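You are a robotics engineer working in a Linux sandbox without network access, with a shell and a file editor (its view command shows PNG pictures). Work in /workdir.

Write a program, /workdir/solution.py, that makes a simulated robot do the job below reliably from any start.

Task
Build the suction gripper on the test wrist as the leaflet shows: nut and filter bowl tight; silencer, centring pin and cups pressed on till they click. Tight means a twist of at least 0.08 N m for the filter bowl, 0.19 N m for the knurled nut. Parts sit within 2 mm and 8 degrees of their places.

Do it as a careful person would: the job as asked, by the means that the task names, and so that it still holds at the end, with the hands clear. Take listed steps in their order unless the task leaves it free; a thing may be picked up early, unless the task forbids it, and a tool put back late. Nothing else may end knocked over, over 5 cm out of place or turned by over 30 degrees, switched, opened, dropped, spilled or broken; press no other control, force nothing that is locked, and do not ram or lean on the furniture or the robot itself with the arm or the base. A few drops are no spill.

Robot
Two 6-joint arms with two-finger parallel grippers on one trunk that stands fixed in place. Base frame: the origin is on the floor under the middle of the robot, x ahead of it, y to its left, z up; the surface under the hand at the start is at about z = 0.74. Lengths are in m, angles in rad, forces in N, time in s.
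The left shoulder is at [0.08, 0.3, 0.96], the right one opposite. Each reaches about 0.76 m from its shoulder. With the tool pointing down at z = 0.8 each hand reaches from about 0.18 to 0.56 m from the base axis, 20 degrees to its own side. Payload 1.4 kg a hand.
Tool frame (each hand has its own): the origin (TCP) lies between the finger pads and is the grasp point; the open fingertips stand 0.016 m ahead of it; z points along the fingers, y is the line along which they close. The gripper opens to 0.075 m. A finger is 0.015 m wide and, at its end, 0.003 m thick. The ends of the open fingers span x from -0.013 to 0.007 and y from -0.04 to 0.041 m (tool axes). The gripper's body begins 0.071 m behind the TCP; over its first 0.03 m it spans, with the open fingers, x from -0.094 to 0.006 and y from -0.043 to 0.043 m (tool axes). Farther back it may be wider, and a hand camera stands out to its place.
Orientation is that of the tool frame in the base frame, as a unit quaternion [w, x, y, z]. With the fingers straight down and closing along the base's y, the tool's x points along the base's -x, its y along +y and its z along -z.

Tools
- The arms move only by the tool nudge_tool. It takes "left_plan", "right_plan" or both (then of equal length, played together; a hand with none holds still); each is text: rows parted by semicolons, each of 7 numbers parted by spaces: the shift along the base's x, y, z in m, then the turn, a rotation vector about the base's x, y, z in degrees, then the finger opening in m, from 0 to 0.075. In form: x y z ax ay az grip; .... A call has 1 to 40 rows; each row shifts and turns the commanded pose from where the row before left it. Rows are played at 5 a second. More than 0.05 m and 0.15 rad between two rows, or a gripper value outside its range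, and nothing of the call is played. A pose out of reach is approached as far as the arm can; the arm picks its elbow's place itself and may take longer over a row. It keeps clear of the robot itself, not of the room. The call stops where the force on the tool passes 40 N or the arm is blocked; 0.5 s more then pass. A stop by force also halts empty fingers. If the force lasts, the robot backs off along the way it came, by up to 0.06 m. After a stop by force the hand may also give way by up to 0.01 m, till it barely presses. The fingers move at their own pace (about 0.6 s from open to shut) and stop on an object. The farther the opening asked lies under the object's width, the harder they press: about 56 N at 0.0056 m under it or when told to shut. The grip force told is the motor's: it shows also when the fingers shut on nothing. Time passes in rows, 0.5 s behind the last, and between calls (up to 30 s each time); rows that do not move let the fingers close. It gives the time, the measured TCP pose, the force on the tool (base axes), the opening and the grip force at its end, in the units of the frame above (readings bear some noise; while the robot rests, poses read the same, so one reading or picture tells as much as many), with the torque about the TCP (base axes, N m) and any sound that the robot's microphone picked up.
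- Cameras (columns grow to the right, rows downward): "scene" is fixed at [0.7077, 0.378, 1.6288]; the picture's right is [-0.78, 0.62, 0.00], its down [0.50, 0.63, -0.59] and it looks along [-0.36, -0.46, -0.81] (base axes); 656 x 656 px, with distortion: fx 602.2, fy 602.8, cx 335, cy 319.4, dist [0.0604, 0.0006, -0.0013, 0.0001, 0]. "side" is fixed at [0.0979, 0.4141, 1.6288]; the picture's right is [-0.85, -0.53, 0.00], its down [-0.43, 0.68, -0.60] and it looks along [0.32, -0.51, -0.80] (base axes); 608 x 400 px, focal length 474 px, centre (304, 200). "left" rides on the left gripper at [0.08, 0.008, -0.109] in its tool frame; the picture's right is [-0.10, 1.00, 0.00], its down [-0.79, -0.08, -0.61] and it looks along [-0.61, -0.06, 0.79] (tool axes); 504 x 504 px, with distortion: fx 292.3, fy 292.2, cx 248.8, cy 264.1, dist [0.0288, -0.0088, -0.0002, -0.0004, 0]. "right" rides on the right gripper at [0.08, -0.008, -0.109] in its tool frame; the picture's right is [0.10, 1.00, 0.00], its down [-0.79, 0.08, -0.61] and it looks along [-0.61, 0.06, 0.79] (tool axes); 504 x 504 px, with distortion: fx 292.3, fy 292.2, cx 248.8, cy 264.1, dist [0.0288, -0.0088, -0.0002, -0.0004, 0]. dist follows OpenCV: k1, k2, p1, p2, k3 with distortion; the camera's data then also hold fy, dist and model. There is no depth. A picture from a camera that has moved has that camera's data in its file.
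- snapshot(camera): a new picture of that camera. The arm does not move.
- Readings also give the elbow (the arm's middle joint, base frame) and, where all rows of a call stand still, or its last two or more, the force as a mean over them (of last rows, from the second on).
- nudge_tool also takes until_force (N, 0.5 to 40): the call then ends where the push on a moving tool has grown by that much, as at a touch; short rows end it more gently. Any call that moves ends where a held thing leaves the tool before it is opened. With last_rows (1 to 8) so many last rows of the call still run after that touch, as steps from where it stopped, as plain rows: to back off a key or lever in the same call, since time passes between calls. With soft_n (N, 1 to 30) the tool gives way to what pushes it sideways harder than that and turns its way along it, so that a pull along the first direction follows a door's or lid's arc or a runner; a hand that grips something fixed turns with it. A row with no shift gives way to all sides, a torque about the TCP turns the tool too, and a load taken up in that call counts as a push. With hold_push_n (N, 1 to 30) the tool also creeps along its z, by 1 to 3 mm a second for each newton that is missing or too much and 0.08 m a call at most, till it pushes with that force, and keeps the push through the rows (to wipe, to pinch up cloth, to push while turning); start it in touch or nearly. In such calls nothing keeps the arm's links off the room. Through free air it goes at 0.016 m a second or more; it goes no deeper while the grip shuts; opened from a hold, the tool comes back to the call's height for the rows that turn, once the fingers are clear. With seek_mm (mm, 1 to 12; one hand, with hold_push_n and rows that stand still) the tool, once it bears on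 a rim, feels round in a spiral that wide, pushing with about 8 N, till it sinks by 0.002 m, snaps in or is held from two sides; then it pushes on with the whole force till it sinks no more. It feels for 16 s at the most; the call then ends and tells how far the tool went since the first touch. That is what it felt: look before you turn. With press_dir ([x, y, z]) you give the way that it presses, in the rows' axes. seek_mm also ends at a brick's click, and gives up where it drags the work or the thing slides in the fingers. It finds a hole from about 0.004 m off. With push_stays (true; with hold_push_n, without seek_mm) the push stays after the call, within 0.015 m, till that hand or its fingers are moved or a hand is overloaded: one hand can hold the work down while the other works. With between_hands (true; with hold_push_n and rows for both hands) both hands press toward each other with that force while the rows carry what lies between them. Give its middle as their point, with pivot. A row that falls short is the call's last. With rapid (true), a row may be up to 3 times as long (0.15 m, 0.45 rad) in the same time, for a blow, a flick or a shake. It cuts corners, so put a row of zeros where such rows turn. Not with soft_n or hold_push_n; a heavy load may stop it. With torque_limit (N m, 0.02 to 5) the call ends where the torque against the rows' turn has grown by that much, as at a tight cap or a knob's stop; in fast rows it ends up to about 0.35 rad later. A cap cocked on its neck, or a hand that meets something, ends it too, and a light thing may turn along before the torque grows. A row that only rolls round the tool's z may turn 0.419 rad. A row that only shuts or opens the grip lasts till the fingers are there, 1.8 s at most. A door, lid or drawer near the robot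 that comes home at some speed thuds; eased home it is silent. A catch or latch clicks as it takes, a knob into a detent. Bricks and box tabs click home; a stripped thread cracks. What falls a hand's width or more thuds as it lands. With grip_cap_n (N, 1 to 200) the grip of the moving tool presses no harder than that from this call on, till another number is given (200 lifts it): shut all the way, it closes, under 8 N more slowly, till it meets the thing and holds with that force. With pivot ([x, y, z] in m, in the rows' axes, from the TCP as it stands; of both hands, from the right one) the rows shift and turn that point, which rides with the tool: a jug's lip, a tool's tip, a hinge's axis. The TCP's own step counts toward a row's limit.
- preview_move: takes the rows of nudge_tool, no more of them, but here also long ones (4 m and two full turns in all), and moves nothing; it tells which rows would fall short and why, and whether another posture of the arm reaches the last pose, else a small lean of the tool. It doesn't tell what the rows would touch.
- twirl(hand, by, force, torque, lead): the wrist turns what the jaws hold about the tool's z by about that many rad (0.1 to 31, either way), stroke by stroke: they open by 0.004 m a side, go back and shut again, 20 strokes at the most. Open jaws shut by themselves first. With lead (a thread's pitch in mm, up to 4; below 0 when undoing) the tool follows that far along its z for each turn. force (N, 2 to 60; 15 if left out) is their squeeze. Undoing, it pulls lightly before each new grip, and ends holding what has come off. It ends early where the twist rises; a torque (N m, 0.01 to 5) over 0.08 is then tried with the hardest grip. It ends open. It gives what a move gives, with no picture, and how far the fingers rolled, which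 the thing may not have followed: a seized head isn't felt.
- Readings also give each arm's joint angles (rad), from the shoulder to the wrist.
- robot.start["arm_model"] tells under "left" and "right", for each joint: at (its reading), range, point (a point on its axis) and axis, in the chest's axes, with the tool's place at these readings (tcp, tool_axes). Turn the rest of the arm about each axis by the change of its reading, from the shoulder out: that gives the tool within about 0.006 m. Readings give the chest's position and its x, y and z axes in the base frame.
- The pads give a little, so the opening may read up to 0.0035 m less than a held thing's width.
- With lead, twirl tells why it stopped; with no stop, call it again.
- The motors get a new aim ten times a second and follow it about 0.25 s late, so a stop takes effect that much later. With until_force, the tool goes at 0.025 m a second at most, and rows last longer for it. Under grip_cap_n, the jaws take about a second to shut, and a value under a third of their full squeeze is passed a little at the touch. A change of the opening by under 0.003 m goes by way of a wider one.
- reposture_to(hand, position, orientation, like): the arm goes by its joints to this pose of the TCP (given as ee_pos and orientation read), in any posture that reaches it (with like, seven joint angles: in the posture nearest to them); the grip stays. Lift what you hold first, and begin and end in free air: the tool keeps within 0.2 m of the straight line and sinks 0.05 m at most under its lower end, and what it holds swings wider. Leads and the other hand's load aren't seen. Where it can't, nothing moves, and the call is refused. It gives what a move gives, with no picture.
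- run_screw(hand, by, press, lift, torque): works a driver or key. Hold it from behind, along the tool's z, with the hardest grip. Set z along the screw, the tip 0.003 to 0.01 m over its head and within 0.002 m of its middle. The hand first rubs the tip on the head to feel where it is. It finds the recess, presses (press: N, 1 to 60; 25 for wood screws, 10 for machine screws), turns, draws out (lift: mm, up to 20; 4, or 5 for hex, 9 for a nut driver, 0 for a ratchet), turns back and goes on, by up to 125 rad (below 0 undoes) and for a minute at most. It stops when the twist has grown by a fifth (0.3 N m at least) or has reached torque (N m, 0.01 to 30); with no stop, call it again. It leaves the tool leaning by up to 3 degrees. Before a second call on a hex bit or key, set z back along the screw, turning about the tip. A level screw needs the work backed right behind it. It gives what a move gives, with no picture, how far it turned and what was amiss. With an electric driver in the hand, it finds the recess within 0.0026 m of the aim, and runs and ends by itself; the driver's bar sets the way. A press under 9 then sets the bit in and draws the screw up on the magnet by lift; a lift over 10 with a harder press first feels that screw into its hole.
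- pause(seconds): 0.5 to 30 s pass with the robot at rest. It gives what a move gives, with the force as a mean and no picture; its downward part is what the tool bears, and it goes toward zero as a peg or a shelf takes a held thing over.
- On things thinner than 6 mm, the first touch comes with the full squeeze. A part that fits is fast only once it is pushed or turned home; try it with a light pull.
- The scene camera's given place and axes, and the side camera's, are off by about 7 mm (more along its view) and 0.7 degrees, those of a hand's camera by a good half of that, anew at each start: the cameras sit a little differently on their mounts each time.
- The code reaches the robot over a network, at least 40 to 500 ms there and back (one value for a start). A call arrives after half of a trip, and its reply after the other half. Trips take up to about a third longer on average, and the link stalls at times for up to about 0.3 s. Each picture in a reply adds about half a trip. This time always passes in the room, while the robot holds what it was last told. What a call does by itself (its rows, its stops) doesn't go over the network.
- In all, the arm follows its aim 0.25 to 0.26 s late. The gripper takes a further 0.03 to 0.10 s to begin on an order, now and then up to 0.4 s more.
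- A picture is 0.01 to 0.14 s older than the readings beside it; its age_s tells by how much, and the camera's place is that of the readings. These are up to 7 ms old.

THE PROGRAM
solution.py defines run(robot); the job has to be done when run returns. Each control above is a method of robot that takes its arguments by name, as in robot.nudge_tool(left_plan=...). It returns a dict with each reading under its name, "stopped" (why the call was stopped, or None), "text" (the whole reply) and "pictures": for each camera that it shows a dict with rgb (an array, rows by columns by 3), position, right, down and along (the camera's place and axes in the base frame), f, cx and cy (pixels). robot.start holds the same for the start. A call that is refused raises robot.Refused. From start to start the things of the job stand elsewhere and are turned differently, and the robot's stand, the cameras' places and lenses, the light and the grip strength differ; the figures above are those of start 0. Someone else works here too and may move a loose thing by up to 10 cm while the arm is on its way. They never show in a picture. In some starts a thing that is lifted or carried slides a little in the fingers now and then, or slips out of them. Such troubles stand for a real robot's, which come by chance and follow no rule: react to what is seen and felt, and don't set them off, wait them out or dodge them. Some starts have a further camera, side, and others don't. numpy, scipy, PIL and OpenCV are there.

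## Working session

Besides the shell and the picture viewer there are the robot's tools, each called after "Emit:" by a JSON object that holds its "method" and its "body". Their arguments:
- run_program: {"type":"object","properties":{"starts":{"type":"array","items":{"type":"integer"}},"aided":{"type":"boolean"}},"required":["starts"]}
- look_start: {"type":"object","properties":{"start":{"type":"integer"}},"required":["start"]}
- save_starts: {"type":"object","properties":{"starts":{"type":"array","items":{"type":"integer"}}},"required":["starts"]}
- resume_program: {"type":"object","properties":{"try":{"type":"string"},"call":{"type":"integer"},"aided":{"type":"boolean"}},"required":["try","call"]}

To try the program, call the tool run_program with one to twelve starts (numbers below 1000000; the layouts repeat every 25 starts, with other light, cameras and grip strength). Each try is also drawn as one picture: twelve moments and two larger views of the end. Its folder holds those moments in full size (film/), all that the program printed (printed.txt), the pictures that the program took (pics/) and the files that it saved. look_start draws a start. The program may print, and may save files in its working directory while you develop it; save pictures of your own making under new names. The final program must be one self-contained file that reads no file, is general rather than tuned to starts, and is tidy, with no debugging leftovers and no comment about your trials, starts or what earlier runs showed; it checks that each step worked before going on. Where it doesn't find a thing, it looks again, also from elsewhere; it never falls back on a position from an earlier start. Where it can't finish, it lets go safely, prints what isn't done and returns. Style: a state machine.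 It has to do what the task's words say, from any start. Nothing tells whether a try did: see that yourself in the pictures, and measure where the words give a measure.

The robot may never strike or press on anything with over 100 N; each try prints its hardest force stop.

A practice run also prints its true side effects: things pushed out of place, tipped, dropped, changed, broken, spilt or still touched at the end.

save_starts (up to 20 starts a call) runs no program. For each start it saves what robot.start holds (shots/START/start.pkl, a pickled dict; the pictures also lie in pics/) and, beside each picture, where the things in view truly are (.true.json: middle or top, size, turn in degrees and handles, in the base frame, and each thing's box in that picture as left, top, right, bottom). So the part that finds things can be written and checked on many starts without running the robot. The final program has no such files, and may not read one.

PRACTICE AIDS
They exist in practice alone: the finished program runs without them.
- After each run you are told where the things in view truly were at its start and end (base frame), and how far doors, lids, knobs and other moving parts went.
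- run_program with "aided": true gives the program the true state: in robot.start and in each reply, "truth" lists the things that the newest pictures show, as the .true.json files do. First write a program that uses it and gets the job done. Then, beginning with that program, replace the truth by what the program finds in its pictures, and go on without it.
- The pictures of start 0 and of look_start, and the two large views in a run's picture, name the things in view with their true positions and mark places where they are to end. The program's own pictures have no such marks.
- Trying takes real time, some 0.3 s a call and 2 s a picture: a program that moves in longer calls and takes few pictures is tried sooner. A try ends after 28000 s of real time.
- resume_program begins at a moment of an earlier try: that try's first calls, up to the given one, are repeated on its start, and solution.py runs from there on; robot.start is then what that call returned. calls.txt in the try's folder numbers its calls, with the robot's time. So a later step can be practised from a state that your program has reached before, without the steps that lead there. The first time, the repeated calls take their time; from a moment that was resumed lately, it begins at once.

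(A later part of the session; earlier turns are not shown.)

```bash
cd /workdir; sed -n '/^153 /,/^168 /p' runs/028_start116/log.txt | grep -vE "^\S+ \S+     " | cut -c1-200; echo ......; sed -n '/^549 /,$p' runs/028_start116/log.txt | grep -E "=====|# " | cut -c1-150
```

```text
153 261.3 ===== DROP bowl
153 261.3 ===== TROUBLE dropped
154 262.5 # forget bowl [0.426, -0.003, 0.8] True
155 264.6 ===== choose g  
155 264.6 ===== survey ['filter bowl']
157 266.4 # ends sile lean 0 way 2.0
157 266.4 # new bowl [0.471, -0.042, 0.755] tilt 89 merit 0.80 7] yaw 138.0 tilt 90 err [0.6 0.1 1.1]
157 266.4   look  wris:+0.65/734/0 11/12 leaf:-0.87/84/0 
162 280.9 # ends bowl lean 89 way 0.0
162 280.9   look  wris:+0.64/651/1 10/10 
164 285.1   look  wris:+0.61/533/0 13/15 leaf:-0.80/72/1 rack:-0.61/87/0 
164 285.1 ===== choose approach coup home cost 2.2 left psi 29 [0.335, 0.236, 0.739]
166 303.1 # ends bowl lean 89 way 0.9
166 303.1   look  wris:+0.63/796/0 14/14 
166 303.1 ===== RESULT filter bowl t 43 attempts 2 missing [] mine [89] true [90]
171 314.2 # ends bowl lean 89 way 0.9
171 314.2 # ends sile lean 0 way 2.0
171 314.2   look cup:+0.53/138/0  8/8 true [0.348, -0.041, 0.751] [0.74, 0.762] yaw 54.0 tilt 0 err [ 1.3  0.7 -0.2]
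173 316.5 # ends bowl lean 89 way 0.9
173 316.5 # ends sile lean 0 way 2.0
173 316.5   look cup:+0.60/146/1  8/8 true [0.348, -0.041, 0.751] [0.74, 0.762] yaw 54.0 tilt 0 err [ 1.3  0.7 -0.3]
176 320.6 # ends bowl lean 89 way 0.9
176 320.6 # ends sile lean 0 way 2.0
176 320.6   look cup:+0.64/150/2  7/7 true [0.348, -0.041, 0.751] [0.74, 0.762] yaw 54.0 tilt 0 err [ 1.3  0.7 -0.3]
182 329.9 ===== DROP cup
182 329.9 ===== TROUBLE dropped
183 331.1 # forget cup [0.351, -0.035, 0.806] True
184 333.1 ===== choose g  
184 333.1 ===== survey ['suction cup']
186 334.7 # ends bowl lean 89 way 0.9
186 334.7 # new cup [0.351, -0.034, 0.74] tilt 0 merit 0.56 ] yaw 53.0 tilt 0 err [ 2.3  0.7 -0.3]
186 334.7   look  wris:+0.65/277/0 11/12 leaf:-0.63/106/0 
188 338.4 # ends bowl lean 89 way 0.9
188 338.4   look   9/10 leaf:-0.38/94/0 
188 338.4 ===== choose approach coup home cost 2.2 left psi 29 [0.335, 0.236, 0.739]
190 353.6 # ends bowl lean 89 way 0.9
190 353.6   look  wris:+0.69/366/0 11/11 
190 353.6 ===== RESULT suction cup t 25 attempts 2 missing [] mine [0, 0, 0, 0] true [0, 0]
192 357.0 # ends sile lean 0 way 2.0
192 357.0   look pin:+0.68/101/0  3/3 true [0.391, -0.181, 0.752] [0.74, 0.764] yaw -21.0 tilt 0 err [ 1.8  0.7 -0.3]
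194 359.2 # ends sile lean 0 way 2.0
194 359.2   look pin:+0.55/101/0  3/3 true [0.391, -0.181, 0.752] [0.74, 0.764] yaw -21.0 tilt 0 err [ 1.8  0.8 -0.3]
199 366.4   look pin:+0.54/101/0  2/2 true [0.391, -0.181, 0.752] [0.74, 0.764] yaw -21.0 tilt 0 err [ 1.7  0.8 -0.3]
205 375.0 ===== DROP pin
205 375.0 ===== TROUBLE dropped
206 376.2 # forget pin [0.394, -0.177, 0.766] True
207 378.2 ===== choose g  
207 378.2 ===== survey ['centring pin']
212 388.7 # ends bowl lean 89 way 1.9
212 388.7 # ends sile lean 0 way 2.0
212 388.7 # new pin [0.394, -0.178, 0.74] tilt 0 merit 0.69  yaw -19.0 tilt 0 err [ 1.8  0.2 -0.4]
212 388.7 # new pin [0.404, -0.25, 0.747] tilt 88 merit 0.41 w -19.0 tilt 0 err [ 11.9 -83.9  -5.2]
212 388.7   look  wris:+0.61/783/2 13/14 leaf:-0.43/105/0 
214 392.3 # ends bowl lean 89 way 2.0
214 392.3 # ends sile lean 0 way 2.0
214 392.3 # forget pin [0.404, -0.25, 0.746] False
214 392.3   look  wris:+0.62/417/0 13/14 pin:-0.16/152/0 
214 392.3 ===== choose approach coup home cost 2.2 left psi 29 [0.335, 0.236, 0.739]
216 409.4 # ends bowl lean 89 way 2.0
216 409.4 # ends sile lean 0 way 2.0
216 409.4   look  wris:+0.59/805/1 14/14 
216 409.4 ===== RESULT centring pin t 36 attempts 2 missing [] mine [0] true [0]
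218 413.2 # ends bowl lean 89 way 2.0
218 413.2   look cart:+0.66/119/0 wris:+0.58/717/0 8/8 true [0.455, -0.041, 0.755] [0.74, 0.77] yaw 85.0 tilt 0 err [ 1.6  0.6 -0.2]
220 415.5 # ends bowl lean 89 way 2.0
220 415.5   look cart:+0.68/119/0 wris:+0.54/606/1 6/6 true [0.455, -0.041, 0.755] [0.74, 0.77] yaw 85.0 tilt 0 err [ 1.5  0.6 -0.2]
222 418.5   look cart:+0.63/119/0 wris:+0.54/534/2 4/5 plat:-0.47/70/0 true [0.455, -0.041, 0.755] [0.74, 0.77] yaw 85.0 tilt 0 err [ 1.5  0.6 -0.2]
228 427.4 ===== DROP cart
228 427.4 ===== TROUBLE dropped
229 428.6 # forget cart [0.453, -0.035, 0.809] True
230 430.6 ===== choose g  
230 430.6 ===== survey ['nozzle cartridge']
232 432.6 # new cart [0.444, -0.018, 0.745] tilt 90 merit 0.69  yaw 32.0 tilt 90 err [ 1.6  1.2 -1. ]
232 432.6   look  wris:+0.63/673/0 12/14 leaf:-0.57/82/0 rack:-0.75/119/0 
234 436.1 # ends bowl lean 89 way 2.0
234 436.1   look  wris:+0.63/751/0 10/11 rack:-0.76/100/0 
234 436.1 ===== choose approach cart aside cost 6.2 left psi 170 [0.443, -0.019, 0.745]
239 465.4 # ends bowl lean 89 way 2.0
239 465.4 # ends sile lean 0 way 2.0
239 465.4   look cart:+0.66/94/0 wris:+0.61/247/8 5/5 true [0.45, -0.032, 0.746] [0.738, 0.754] yaw 32.0 tilt 90 err [-0.7 -0.3 -0.9]
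241 467.6 # ends bowl lean 89 way 2.0
241 467.6 # ends sile lean 0 way 2.0
241 467.6   look cart:+0.65/84/0 wris:+0.52/190/3 5/5 true [0.45, -0.032, 0.746] [0.738, 0.754] yaw 32.0 tilt 90 err [-0.5 -0.3 -0.9]
246 475.2 # ends bowl lean 89 way 2.0
246 475.2   look cart:+0.65/91/1 wris:+0.46/150/11 4/4 true [0.45, -0.032, 0.746] [0.738, 0.754] yaw 32.0 tilt 90 err [-0.7 -0.2 -0.9]
251 482.4 # ends bowl lean 89 way 2.0
251 482.4 # ends sile lean 0 way 2.0
251 482.4   look cart:+0.87/99/0 wris:+0.58/235/3 5/5 true [0.448, -0.03, 0.77] [0.762, 0.779] yaw 30.0 tilt 91 err [-0.7 -0.4  0.1]
251 482.4 ===== carry cart aside cost 2.0 left psi -99
254 508.9   look cart:+0.83/99/0  4/4 true [0.464, 0.344, 0.77] [0.761, 0.778] yaw -120.0 tilt 90 err [ 1.4  0.6 -1.1]
256 511.3   look cart:+0.87/99/0  4/4 true [0.473, 0.346, 0.754] [0.745, 0.762] yaw -121.0 tilt 91 err [ 1.1  0.4 -1.3]
258 514.3   look cart:+0.82/99/0  3/3 true [0.471, 0.344, 0.746] [0.737, 0.755] yaw -121.0 tilt 90 err [ 0.9  0.6 -1.1]
262 519.1   look cart:+0.74/137/10  4/4 true [0.467, 0.337, 0.746] [0.738, 0.754] yaw -121.0 tilt 90 err [ 2.5  3.2 -0.9]
262 519.1 ===== choose approach cart aside cost 2.8 left psi -50 [0.482, 0.333, 0.745]
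264 529.2 # ends bowl lean 89 way 1.0
264 529.2   look cart:+0.56/119/0 wris:+0.56/762/1 9/9 true [0.467, 0.337, 0.746] [0.738, 0.754] yaw -121.0 tilt 90 err [ 3.4  2.6 -0.8]
266 532.1 # ends bowl lean 89 way 0.0
266 532.1   look cart:+0.49/114/2 wris:+0.49/755/1 9/9 true [0.467, 0.337, 0.746] [0.738, 0.754] yaw -121.0 tilt 90 err [ 3.3  2.5 -0.7]
268 535.2 # ends bowl lean 89 way 1.0
268 535.2   look cart:+0.45/117/2 wris:+0.48/647/3 10/10 true [0.467, 0.337, 0.746] [0.738, 0.754] yaw -121.0 tilt 90 err [ 3.2  2.5 -0.7]
272 541.0 # ends bowl lean 89 way 0.0
272 541.0   look cart:+0.60/50/0 wris:+0.52/760/2 9/9 true [0.468, 0.338, 0.777] [0.769, 0.785] yaw -121.0 tilt 90 err [ 2.8  2.  -0.1]
272 541.0 ===== carry cart aside cost 1.7 left psi -51
274 553.5   look cart:+0.66/50/0  5/5 true [0.301, 0.416, 0.78] [0.764, 0.796] yaw -23.0 tilt 10 err [ 2.6  2.3 -0.5]
276 556.0   look cart:+0.65/49/0  3/3 true [0.305, 0.416, 0.761] [0.745, 0.777] yaw -23.0 tilt 10 err [ 2.5  2.2 -0.3]
278 558.5   look cart:+0.69/48/0  3/3 true [0.303, 0.414, 0.755] [0.739, 0.772] yaw -23.0 tilt 9 err [ 2.9  1.6 -0. ]
282 563.3   look cart:+0.49/113/1  5/5 true [0.303, 0.416, 0.755] [0.74, 0.77] yaw -23.0 tilt 0 err [ 2.6  2.  -0.5]
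282 563.3 ===== choose approach bowl aside cost 5.5 left psi 20 [0.472, -0.04, 0.754]
284 580.6 # ends sile lean 0 way 2.0
284 580.6   look bowl:+0.68/126/0 wris:+0.62/212/0 7/7 true [0.481, -0.03, 0.754] [0.739, 0.77] yaw 137.0 tilt 90 err [2.2 2.2 0.5]
286 583.2 # ends sile lean 0 way 2.0
286 583.2   look bowl:+0.66/126/0 wris:+0.62/181/3 7/7 true [0.481, -0.03, 0.754] [0.739, 0.77] yaw 137.0 tilt 90 err [2.1 2.3 0.5]
290 589.2 # ends sile lean 0 way 2.0
290 589.2   look bowl:+0.70/125/0 wris:+0.58/176/0 7/7 true [0.481, -0.03, 0.754] [0.739, 0.77] yaw 137.0 tilt 90 err [2.1 2.3 0.5]
294 594.4 # ends sile lean 0 way 2.0
294 594.4   look bowl:+0.69/83/1 wris:+0.56/218/6 7/7 true [0.478, -0.029, 0.78] [0.764, 0.795] yaw 143.0 tilt 90 err [2.5 2.3 0.1]
294 594.4 ===== carry bowl aside cost 1.8 left psi -104
296 609.0   look bowl:+0.71/82/0  5/5 true [0.485, 0.351, 0.783] [0.764, 0.802] yaw 164.0 tilt 90 err [ 2.7  2.8 -0.8]
298 611.4   look bowl:+0.78/82/0  4/4 true [0.487, 0.351, 0.759] [0.74, 0.778] yaw 165.0 tilt 90 err [ 2.3  3.  -0.6]
300 614.0   look bowl:+0.78/82/0  4/4 true [0.486, 0.351, 0.754] [0.735, 0.774] yaw 165.0 tilt 90 err [2.7 3.  0.1]
304 618.9   look bowl:+0.72/126/0  5/5 true [0.486, 0.351, 0.754] [0.735, 0.773] yaw 164.0 tilt 90 err [ 3.   3.3 -0.3]
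304 618.9 ===== choose g  
304 618.9 ===== survey []
306 623.8 # ends bowl lean 90 way 1.0
306 623.8   look   4/4 
306 623.8 ===== choose approach bowl aside cost 2.3 left psi 65 [0.484, 0.339, 0.754]
308 631.4   look bowl:+0.54/220/2  4/4 true [0.486, 0.351, 0.754] [0.735, 0.773] yaw 164.0 tilt 90 err [ 2.7  3.3 -0.2]
310 633.6   look bowl:+0.58/220/1  4/4 true [0.486, 0.351, 0.754] [0.735, 0.773] yaw 164.0 tilt 90 err [ 2.7  3.2 -0.1]
315 641.0   look bowl:+0.70/219/2  3/3 true [0.486, 0.351, 0.754] [0.735, 0.773] yaw 164.0 tilt 90 err [ 2.6  3.2 -0.1]
320 647.5   look bowl:+0.62/180/2  4/4 true [0.49, 0.351, 0.785] [0.766, 0.805] yaw 163.0 tilt 90 err [ 2.2  2.5 -0.3]
320 647.5 ===== carry bowl aside cost 1.3 left psi 64
322 655.0   look bowl:+0.81/180/2  2/2 true [0.504, 0.379, 0.782] [0.76, 0.805] yaw 26.0 tilt 21 err [ 4.1  2.5 -0.6]
324 657.1   look bowl:+0.84/180/0  2/2 true [0.508, 0.376, 0.768] [0.746, 0.79] yaw 26.0 tilt 21 err [ 3.7  2.6 -0.7]
326 659.8   look bowl:+0.85/180/0  2/2 true [0.511, 0.375, 0.76] [0.738, 0.783] yaw 26.0 tilt 20 err [ 3.8  3.2 -0.4]
330 665.0   look bowl:+0.65/156/11  2/2 true [0.502, 0.374, 0.757] [0.74, 0.773] yaw 26.0 tilt 0 err [ 3.2  2.9 -1.1]
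330 665.0 ===== choose g  
330 665.0 ===== survey []
332 668.9 # ends bowl lean 0 way 1.0
332 668.9   look   5/5 
334 673.2 # ends bowl lean 0 way 1.6
334 673.2   look   7/7 
334 673.2 ===== RESULT nozzle cartridge t 247 attempts 7 missing [] mine [0] true [0]
336 677.2 # ends sile lean 0 way 2.0
336 677.2   look elem:+0.72/100/0 wris:+0.67/230/0 9/9 true [0.394, 0.24, 0.75] [0.74, 0.76] yaw 134.0 tilt 0 err [ 3.8  3.1 -0.4]
338 679.8   look elem:+0.65/100/0 wris:+0.69/159/0 8/8 true [0.394, 0.24, 0.75] [0.74, 0.76] yaw 134.0 tilt 0 err [ 3.8  3.1 -0.4]
341 684.2   look elem:+0.69/100/0 wris:+0.61/132/0 7/7 true [0.394, 0.24, 0.75] [0.74, 0.76] yaw 134.0 tilt 0 err [ 3.8  3.1 -0.4]
347 693.7 ===== DROP elem
347 693.7 ===== TROUBLE dropped
348 694.9 # forget elem [0.399, 0.238, 0.788] True
349 696.9 ===== choose g  
349 696.9 ===== survey ['filter element']
351 698.7 # ends bowl lean 0 way 2.0
351 698.7 # new elem [0.407, 0.229, 0.74] tilt 0 merit 0.81  yaw 134.0 tilt 0 err [ 4.   3.3 -0.4]
351 698.7   look  wris:+0.64/796/0 12/13 leaf:-0.47/128/0 
353 702.4 # ends bowl lean 0 way 2.0
353 702.4   look  wris:+0.65/464/0 12/12 
355 706.1 # ends bowl lean 0 way 2.0
355 706.1   look  wris:+0.63/800/0 13/13 
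355 706.1 ===== RESULT filter element t 14 attempts 1 missing [] mine [0] true [0]
357 709.5   look stem:+0.69/147/0 wris:+0.65/465/1 10/10 true [0.407, 0.176, 0.762] [0.74, 0.785] yaw -130.0 tilt 0 err [ 4.1  2.9 -0.3]
359 712.3   look stem:+0.61/148/0 wris:+0.60/396/5 9/9 true [0.407, 0.176, 0.762] [0.74, 0.785] yaw -130.0 tilt 0 err [ 4.1  2.9 -0.3]
361 715.1   look stem:+0.61/148/0 wris:+0.60/363/5 8/8 true [0.407, 0.176, 0.762] [0.74, 0.785] yaw -130.0 tilt 0 err [ 4.1  2.9 -0.3]
367 724.2 ===== DROP stem
367 724.2 ===== TROUBLE dropped
368 725.4 # forget stem [0.422, 0.179, 0.79] True
369 727.4 ===== choose g  
369 727.4 ===== survey ['cup stem']
371 729.3 # new stem [0.409, 0.178, 0.748] tilt 94 merit 0.59 yaw -75.0 tilt 95 err [ 4.2  3.1 -0.5]
371 729.3   look  wris:+0.65/535/1 11/11 
373 734.3 # ends sile lean 0 way 2.0
373 734.3   look  wris:+0.65/401/1 13/14 rack:-0.49/154/0 
373 734.3 ===== choose approach stem aside cost 3.2 left psi -49 [0.409, 0.177, 0.748]
375 744.1 # ends bowl lean 0 way 2.0
375 744.1   look stem:+0.54/139/1 wris:+0.54/694/1 9/9 true [0.383, 0.171, 0.747] [0.734, 0.76] yaw -75.0 tilt 95 err [ 4.1  3.1 -0.4]
377 746.9 # ends bowl lean 0 way 2.0
377 746.9   look stem:+0.53/134/1 wris:+0.46/458/4 9/9 true [0.383, 0.171, 0.747] [0.734, 0.76] yaw -75.0 tilt 95 err [ 4.1  3.1 -0.4]
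381 753.2 # ends bowl lean 0 way 2.0
381 753.2   look stem:+0.61/130/1 wris:+0.44/325/3 9/9 true [0.383, 0.171, 0.747] [0.734, 0.76] yaw -75.0 tilt 95 err [ 4.1  3.2 -0.3]
385 758.5 # ends bowl lean 0 way 2.0
385 758.5   look stem:+0.63/57/0 wris:+0.55/711/4 9/9 true [0.385, 0.171, 0.778] [0.765, 0.791] yaw -76.0 tilt 95 err [ 2.9  3.1 -0.4]
385 758.5 ===== carry stem aside cost 1.8 left psi -49
387 769.0 # ends bowl lean 0 way 2.0
387 769.0   look stem:+0.49/58/0  8/8 true [0.419, 0.377, 0.782] [0.758, 0.806] yaw -47.0 tilt 7 err [2.9 2.7 0.7]
389 771.5 # ends bowl lean 0 way 2.0
389 771.5   look stem:+0.50/57/0  8/8 true [0.423, 0.377, 0.764] [0.74, 0.787] yaw -46.0 tilt 7 err [3.1 2.8 0.5]
391 774.0 # ends bowl lean 0 way 2.0
391 774.0   look stem:+0.50/57/0  8/8 true [0.424, 0.374, 0.763] [0.739, 0.786] yaw -47.0 tilt 6 err [3.1 3.3 0.4]
395 778.9 # ends bowl lean 0 way 2.0
395 778.9   look stem:+0.50/135/0  8/8 true [0.423, 0.376, 0.762] [0.74, 0.785] yaw -47.0 tilt 0 err [ 4.5  2.9 -0.2]
397 784.8 # ends bowl lean 0 way 2.0
397 784.8 # ends sile lean 0 way 2.0
397 784.8   look  wris:+0.68/595/0 12/12 
397 784.8 ===== RESULT cup stem t 62 attempts 2 missing [] mine [0, 0, 0, 0] true [0, 0, 0, 0]
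399 788.6 # ends bowl lean 0 way 2.0
399 788.6   look nut:+0.68/148/0  6/6 true [0.365, 0.415, 0.751] [0.74, 0.762] yaw -161.0 tilt 0 err [ 3.5  3.3 -0.4]
401 790.9 # ends bowl lean 0 way 2.0
401 790.9   look nut:+0.66/153/1  6/6 true [0.365, 0.415, 0.751] [0.74, 0.762] yaw -161.0 tilt 0 err [ 3.5  3.3 -0.4]
405 796.5 # ends bowl lean 0 way 2.0
405 796.5   look nut:+0.67/156/1  6/6 true [0.365, 0.415, 0.751] [0.74, 0.762] yaw -161.0 tilt 0 err [ 3.5  3.3 -0.4]
411 805.2 ===== DROP nut
411 805.2 ===== TROUBLE dropped
412 806.4 # forget nut [0.373, 0.42, 0.793] True
413 808.4 ===== choose g  
413 808.4 ===== survey ['knurled nut']
415 810.5 # ends bowl lean 0 way 2.0
415 810.5   look   8/8 
417 813.3 # ends bowl lean 0 way 2.0
417 813.3   look   9/9 
419 816.0 # ends bowl lean 0 way 2.0
419 816.0 # new nut [0.466, 0.448, 0.74] tilt 0 merit 0.75 yaw -161.0 tilt 0 err [ 3.9  3.  -0.3]
419 816.0   look   6/6 
421 819.0 # ends bowl lean 0 way 2.0
421 819.0   look   5/5 
423 821.7 # ends bowl lean 0 way 2.0
423 821.7   look   5/5 
423 821.7 ===== RESULT knurled nut t 18 attempts 1 missing [] mine [0] true [0]
428 828.9   look sile:+0.77/116/0  6/6 true [0.441, -0.219, 0.754] [0.74, 0.768] yaw -17.0 tilt 0 err [ 3.4  2.5 -0.4]
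430 830.9   look sile:+0.75/116/0  6/6 true [0.441, -0.219, 0.754] [0.74, 0.768] yaw -17.0 tilt 0 err [ 3.4  2.5 -0.4]
432 833.5   look sile:+0.70/116/1  6/6 true [0.441, -0.219, 0.754] [0.74, 0.768] yaw -17.0 tilt 0 err [ 3.4  2.5 -0.4]
438 843.0 ===== DROP sile
438 843.0 ===== TROUBLE dropped
439 844.2 # forget sile [0.448, -0.2, 0.795] True
440 846.2 ===== choose g  
440 846.2 ===== survey ['silencer']
442 848.7 # new sile [0.44, -0.248, 0.749] tilt 87 merit 0.44 138.0 tilt 180 err [-73.7 -71.7 -18.9]
442 848.7   look  wris:+0.59/534/0 10/10 
444 854.0 # forget sile [0.44, -0.248, 0.749] False
444 854.0   look   9/11 sile:-0.03/116/0 leaf:-0.86/125/2 
446 859.0   look  wris:+0.61/802/0 10/11 leaf:-0.45/166/1 
448 862.7 # ends bowl lean 0 way 2.0
448 862.7   look  wris:+0.61/219/0 15/16 leaf:-0.28/119/0 
450 868.2   look   6/6 
452 871.6 # ends bowl lean 0 way 2.0
452 871.6   look  wris:+0.66/568/1 12/14 leaf:-0.65/80/0 rack:-0.69/79/0 
454 875.5   look  wris:+0.61/764/0 10/12 leaf:-0.69/67/0 rack:-0.58/39/0 
456 880.4   look  wris:+0.58/575/1 6/6 
461 890.3 # ends bowl lean 0 way 2.0
461 890.3   look  wris:+0.64/792/0 11/12 leaf:-0.50/172/0 
463 893.9 # ends bowl lean 0 way 2.0
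463 893.9   look  wris:+0.74/74/0 14/14 
465 898.6   look  wris:+0.63/306/0 5/6 leaf:-0.58/160/3 
467 902.4 # ends bowl lean 0 way 2.0
467 902.4   look   7/7 
469 905.7 # ends bowl lean 0 way 2.0
469 905.7   look  wris:+0.63/128/0 10/10 
471 909.7 # ends bowl lean 0 way 2.0
471 909.7   look   3/3 
476 918.7 # ends bowl lean 0 way 2.0
476 918.7   look  wris:+0.59/489/0 15/16 leaf:-0.58/99/0 
478 922.2   look  wris:+0.72/170/0 10/12 leaf:-0.71/100/0 rack:-0.52/155/0 
480 928.0 # ends bowl lean 0 way 2.0
480 928.0   look  wris:+0.60/680/1 8/9 leaf:-0.54/229/5 
482 931.8   look  wris:+0.66/489/3 12/13 rack:-0.55/56/0 
484 935.8 # ends bowl lean 0 way 2.0
484 935.8   look  wris:+0.58/646/0 7/7 
486 940.3 # ends bowl lean 0 way 2.0
486 940.3   look  wris:+0.65/769/0 11/12 rack:-0.70/35/0 
491 950.5 # ends bowl lean 0 way 2.0
491 950.5   look  wris:+0.67/792/0 11/12 leaf:-0.69/84/0 
493 954.3 # ends bowl lean 0 way 2.0
493 954.3   look  wris:+0.64/775/0 14/15 leaf:-0.61/91/0 
495 958.8   look  wris:+0.73/123/0 4/5 leaf:-0.58/84/2 
497 962.1 # ends bowl lean 0 way 2.0
497 962.1   look   6/6 
499 965.3 # ends bowl lean 0 way 2.0
499 965.3   look   8/8 
501 970.4 # forget sile [0.205, 0.523, 0.749] False
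501 970.4   look  wris:+0.67/365/0 9/11 sile:-0.05/176/0 leaf:-0.59/37/0 
503 975.9 # ends bowl lean 0 way 2.0
503 975.9   look   4/4 
508 984.5   look  wris:+0.68/203/0 5/7 leaf:-0.66/92/0 rack:-0.68/156/0 
510 987.6   look  wris:+0.60/804/0 10/11 rack:-0.40/80/0 
512 992.7   look   2/3 leaf:-0.36/116/1 
514 996.2   look  wris:+0.64/703/1 9/10 leaf:-0.55/127/0 
516 999.4 # ends bowl lean 0 way 2.0
516 999.4   look  wris:+0.64/188/0 14/15 leaf:-0.81/74/0 
518 1003.7   look  wris:+0.56/494/1 6/6 
523 1014.4 # ends bowl lean 0 way 2.0
523 1014.4   look  wris:+0.66/547/0 14/14 
525 1018.2   look  wris:+0.64/658/0 13/13 
527 1022.9 # forget sile [0.229, 0.136, 0.749] False
527 1022.9   look  wris:+0.72/172/0 9/10 sile:-0.03/116/0 
529 1028.2   look  wris:+0.62/740/0 8/8 
531 1032.2 # ends bowl lean 0 way 2.0
531 1032.2   look  wris:+0.62/672/1 12/12 
533 1036.2 # ends bowl lean 0 way 2.0
533 1036.2   look  wris:+0.61/809/1 15/15 
535 1041.3 # ends bowl lean 0 way 2.0
535 1041.3   look   4/4 
535 1041.3 ===== RESULT silencer t 200 attempts 1 missing ['silencer'] mine [] true [180]
537 1050.0   look cup:+0.58/135/0  6/7 leaf:-0.88/44/0 true [0.349, -0.035, 0.751] [0.74, 0.762] yaw 53.0 tilt 0 err [ 4.4  2.9 -0.2]
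539 1053.1   look cup:+0.61/146/4  5/5 true [0.349, -0.035, 0.751] [0.74, 0.762] yaw 53.0 tilt 0 err [ 4.4  2.9 -0.2]
543 1058.9   look cup:+0.64/150/2  5/5 true [0.349, -0.035, 0.751] [0.74, 0.762] yaw 53.0 tilt 0 err [ 4.4  2.8 -0.2]
549 1068.9 ===== DROP cup
549 1068.9 ===== TROUBLE dropped
550 1070.1 # forget cup [0.351, -0.041, 0.809] True
551 1072.1 ===== choose g  
551 1072.1 ===== survey ['silencer', 'suction cup']
553 1074.4 # new cup [0.316, -0.056, 0.762] tilt 179 merit 0.65 w -150.0 tilt 180 err [ 3.6  2.1 -0.1]
553 1074.4   look  wris:+0.68/243/0 9/10 leaf:-0.57/102/0 
555 1078.2   look   5/6 rack:-0.51/137/0 
557 1081.4   look  wris:+0.65/554/0 9/10 leaf:-0.70/103/0 
562 1092.2 # ends bowl lean 0 way 2.0
562 1092.2   look  wris:+0.52/152/1 15/16 leaf:-0.32/114/0 
564 1097.4 # ends bowl lean 0 way 2.0
564 1097.4   look  wris:+0.66/613/0 12/14 leaf:-0.63/86/0 rack:-0.67/81/0 
566 1101.0   look  wris:+0.61/798/0 10/11 leaf:-0.39/160/0 
571 1110.0 # ends bowl lean 0 way 2.0
571 1110.0   look  wris:+0.73/83/0 14/14 
573 1113.8 # forget sile [0.204, 0.05, 0.749] False
573 1113.8   look  wris:+0.66/384/1 9/10 sile:-0.09/176/2 
575 1118.4   look  wris:+0.60/243/1 6/7 leaf:-0.58/182/0 
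577 1123.6 # ends bowl lean 0 way 2.0
577 1123.6   look  wris:+0.64/793/0 11/12 leaf:-0.50/174/0 
582 1133.1   look   6/6 
587 1142.7   look  wris:+0.66/271/0 6/6 
589 1146.9 # ends bowl lean 0 way 2.0
589 1146.9   look  wris:+0.68/120/0 10/10 
591 1150.2 # ends bowl lean 0 way 2.0
591 1150.2   look   7/7 
593 1153.3 # ends bowl lean 0 way 2.0
593 1153.3   look   3/3 
595 1158.0   look  wris:+0.69/745/0 10/11 rack:-0.26/43/0 
600 1169.0 # new sile [0.23, -0.146, 0.749] tilt 88 merit 0.41 .0 tilt 180 err [-297.8   44.4  -18.8]
600 1169.0   look  wris:+0.76/101/0 12/14 leaf:-0.73/95/0 rack:-0.53/155/1 
602 1175.4 # forget sile [0.23, -0.166, 0.749] False
602 1175.4 # forget sile [0.23, -0.146, 0.749] False
602 1175.4   look  wris:+0.59/789/0 7/9 sile:-0.04/117/0 sile:-0.05/117/0 
604 1180.6   look  wris:+0.67/555/0 12/13 rack:-0.57/52/0 
606 1184.1 # ends bowl lean 0 way 2.0
606 1184.1   look  wris:+0.58/428/0 15/16 leaf:-0.58/95/0 
611 1194.1 # ends bowl lean 0 way 2.0
611 1194.1   look  wris:+0.65/777/0 15/16 leaf:-0.65/106/0 
613 1199.7   look  wris:+0.59/284/0 6/7 leaf:-0.54/192/0 
615 1204.9 # ends bowl lean 0 way 2.0
615 1204.9   look  wris:+0.67/789/2 11/12 leaf:-0.74/82/0 
620 1213.9 # ends bowl lean 0 way 2.0
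620 1213.9   look  wris:+0.64/747/1 9/10 leaf:-0.54/226/2 
625 1223.5   look  wris:+0.74/123/0 4/5 leaf:-0.50/93/2 
627 1227.8 # ends bowl lean 0 way 2.0
627 1227.8   look   8/8 
629 1231.1 # ends bowl lean 0 way 2.0
629 1231.1   look   6/6 
631 1234.5 # ends bowl lean 0 way 2.0
631 1234.5   look   3/3 
633 1240.6   look  wris:+0.70/163/0 8/9 leaf:-0.44/38/0 
638 1251.9   look  wris:+0.59/803/0 10/11 rack:-0.37/72/0 
640 1257.0   look  wris:+0.65/742/0 9/10 leaf:-0.45/155/0 
642 1260.4   look  wris:+0.68/191/0 5/7 leaf:-0.66/91/0 rack:-0.66/156/0 
647 1270.1   look  wris:+0.62/568/0 13/13 
649 1276.9   look  wris:+0.64/291/1 6/7 rack:-0.23/173/1 
651 1281.3 # ends bowl lean 0 way 2.0
651 1281.3   look  wris:+0.64/531/1 14/14 
656 1291.7   look   2/4 leaf:-0.40/120/0 rack:-0.53/30/0 
661 1301.6   look  wris:+0.63/744/0 8/8 
663 1306.2 # ends bowl lean 0 way 2.0
663 1306.2   look  wris:+0.61/812/1 15/15 
665 1309.6 # ends bowl lean 0 way 2.0
665 1309.6   look  wris:+0.61/686/0 12/12 
667 1313.9 # ends bowl lean 0 way 2.0
667 1313.9   look   4/4 
667 1313.9 ===== choose approach cup aside cost 3.1 left psi -135 [0.316, -0.056, 0.762]
669 1333.1   look cup:+0.50/208/1  6/8 leaf:-0.22/55/0 rack:-0.41/130/0 true [0.312, -0.058, 0.751] [0.74, 0.762] yaw -150.0 tilt 180 err [3.5 2.3 0.2]
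671 1336.6   look cup:+0.58/203/1  6/6 true [0.312, -0.058, 0.751] [0.74, 0.762] yaw -150.0 tilt 180 err [3.5 2.3 0.2]
674 1340.6   look cup:+0.51/200/2  6/6 true [0.312, -0.058, 0.751] [0.74, 0.762] yaw -150.0 tilt 180 err [3.5 2.3 0.1]
678 1345.8   look cup:-0.46/174/11  3/4 true [0.311, -0.058, 0.781] [0.767, 0.794] yaw -149.0 tilt 171 err [ 2.5  1.7 -1.9]
678 1345.8 # slid cup [-1.8  2.8 -0.4  5.1 -0.9 -5.1] True
678 1345.8 ===== carry cup aside cost 2.5 left psi -136
680 1361.3   look cup:+0.72/171/4  4/4 true [0.315, 0.159, 0.781] [0.764, 0.798] yaw -118.0 tilt 100 err [4.5 2.7 0.2]
680 1361.3 # slid cup [-0.3  0.3 -0.8  2.5  3.7  0.6] True
682 1363.6   look cup:+0.68/170/0  4/4 true [0.312, 0.163, 0.757] [0.739, 0.775] yaw -118.0 tilt 103 err [4.  2.2 0.5]
684 1365.9   look cup:+0.69/174/2  4/4 true [0.311, 0.163, 0.756] [0.738, 0.774] yaw -118.0 tilt 103 err [ 3.9  2.4 -2.4]
684 1365.9 # slid cup [-1.4 -0.4  2.5  0.1  1.8 -0.1] True
688 1370.5   look cup:+0.42/165/16  5/5 true [0.319, 0.158, 0.752] [0.733, 0.771] yaw -125.0 tilt 67 err [ 1.5  3.8 -0.2]
688 1370.5 ===== choose approach cup aside cost 2.3 left psi -54 [0.33, 0.156, 0.749]
690 1379.5   look cup:+0.52/112/0 wris:+0.57/317/2 10/10 true [0.319, 0.158, 0.752] [0.733, 0.771] yaw -125.0 tilt 67 err [ 2.8  3.2 -0.2]
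692 1382.3   look cup:+0.57/98/0 wris:+0.62/202/0 9/9 true [0.319, 0.158, 0.752] [0.733, 0.771] yaw -125.0 tilt 67 err [ 2.8  3.2 -0.2]
697 1390.0   look cup:+0.58/96/1 wris:+0.60/179/1 8/8 true [0.319, 0.158, 0.752] [0.733, 0.771] yaw -125.0 tilt 67 err [ 2.8  3.1 -0.1]
701 1395.1   look cup:+0.73/75/2 wris:+0.61/327/0 9/9 true [0.317, 0.159, 0.783] [0.763, 0.802] yaw -126.0 tilt 67 err [ 2.8  3.3 -0.2]
701 1395.1 # slid cup [ 0.7 -0.1  0.8  0.   4.1  0. ] True
701 1395.1 ===== carry cup aside cost 1.9 left psi -49
......
549 1068.9 ===== DROP cup
549 1068.9 ===== TROUBLE dropped
550 1070.1 # forget cup [0.351, -0.041, 0.809] True
551 1072.1 ===== choose g  
551 1072.1 ===== survey ['silencer', 'suction cup']
553 1074.4 # new cup [0.316, -0.056, 0.762] tilt 179 merit 0.65 w -150.0 tilt 180 err [ 3.6  2.1 -0.1]
562 1092.2 # ends bowl lean 0 way 2.0
564 1097.4 # ends bowl lean 0 way 2.0
571 1110.0 # ends bowl lean 0 way 2.0
573 1113.8 # forget sile [0.204, 0.05, 0.749] False
577 1123.6 # ends bowl lean 0 way 2.0
589 1146.9 # ends bowl lean 0 way 2.0
591 1150.2 # ends bowl lean 0 way 2.0
593 1153.3 # ends bowl lean 0 way 2.0
600 1169.0 # new sile [0.23, -0.146, 0.749] tilt 88 merit 0.41 .0 tilt 180 err [-297.8   44.4  -18.8]
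602 1175.4 # forget sile [0.23, -0.166, 0.749] False
602 1175.4 # forget sile [0.23, -0.146, 0.749] False
606 1184.1 # ends bowl lean 0 way 2.0
611 1194.1 # ends bowl lean 0 way 2.0
615 1204.9 # ends bowl lean 0 way 2.0
620 1213.9 # ends bowl lean 0 way 2.0
627 1227.8 # ends bowl lean 0 way 2.0
629 1231.1 # ends bowl lean 0 way 2.0
631 1234.5 # ends bowl lean 0 way 2.0
651 1281.3 # ends bowl lean 0 way 2.0
663 1306.2 # ends bowl lean 0 way 2.0
665 1309.6 # ends bowl lean 0 way 2.0
667 1313.9 # ends bowl lean 0 way 2.0
667 1313.9 ===== choose approach cup aside cost 3.1 left psi -135 [0.316, -0.056, 0.762]
678 1345.8 # slid cup [-1.8  2.8 -0.4  5.1 -0.9 -5.1] True
678 1345.8 ===== carry cup aside cost 2.5 left psi -136
680 1361.3 # slid cup [-0.3  0.3 -0.8  2.5  3.7  0.6] True
684 1365.9 # slid cup [-1.4 -0.4  2.5  0.1  1.8 -0.1] True
688 1370.5 ===== choose approach cup aside cost 2.3 left psi -54 [0.33, 0.156, 0.749]
701 1395.1 # slid cup [ 0.7 -0.1  0.8  0.   4.1  0. ] True
701 1395.1 ===== carry cup aside cost 1.9 left psi -49
```

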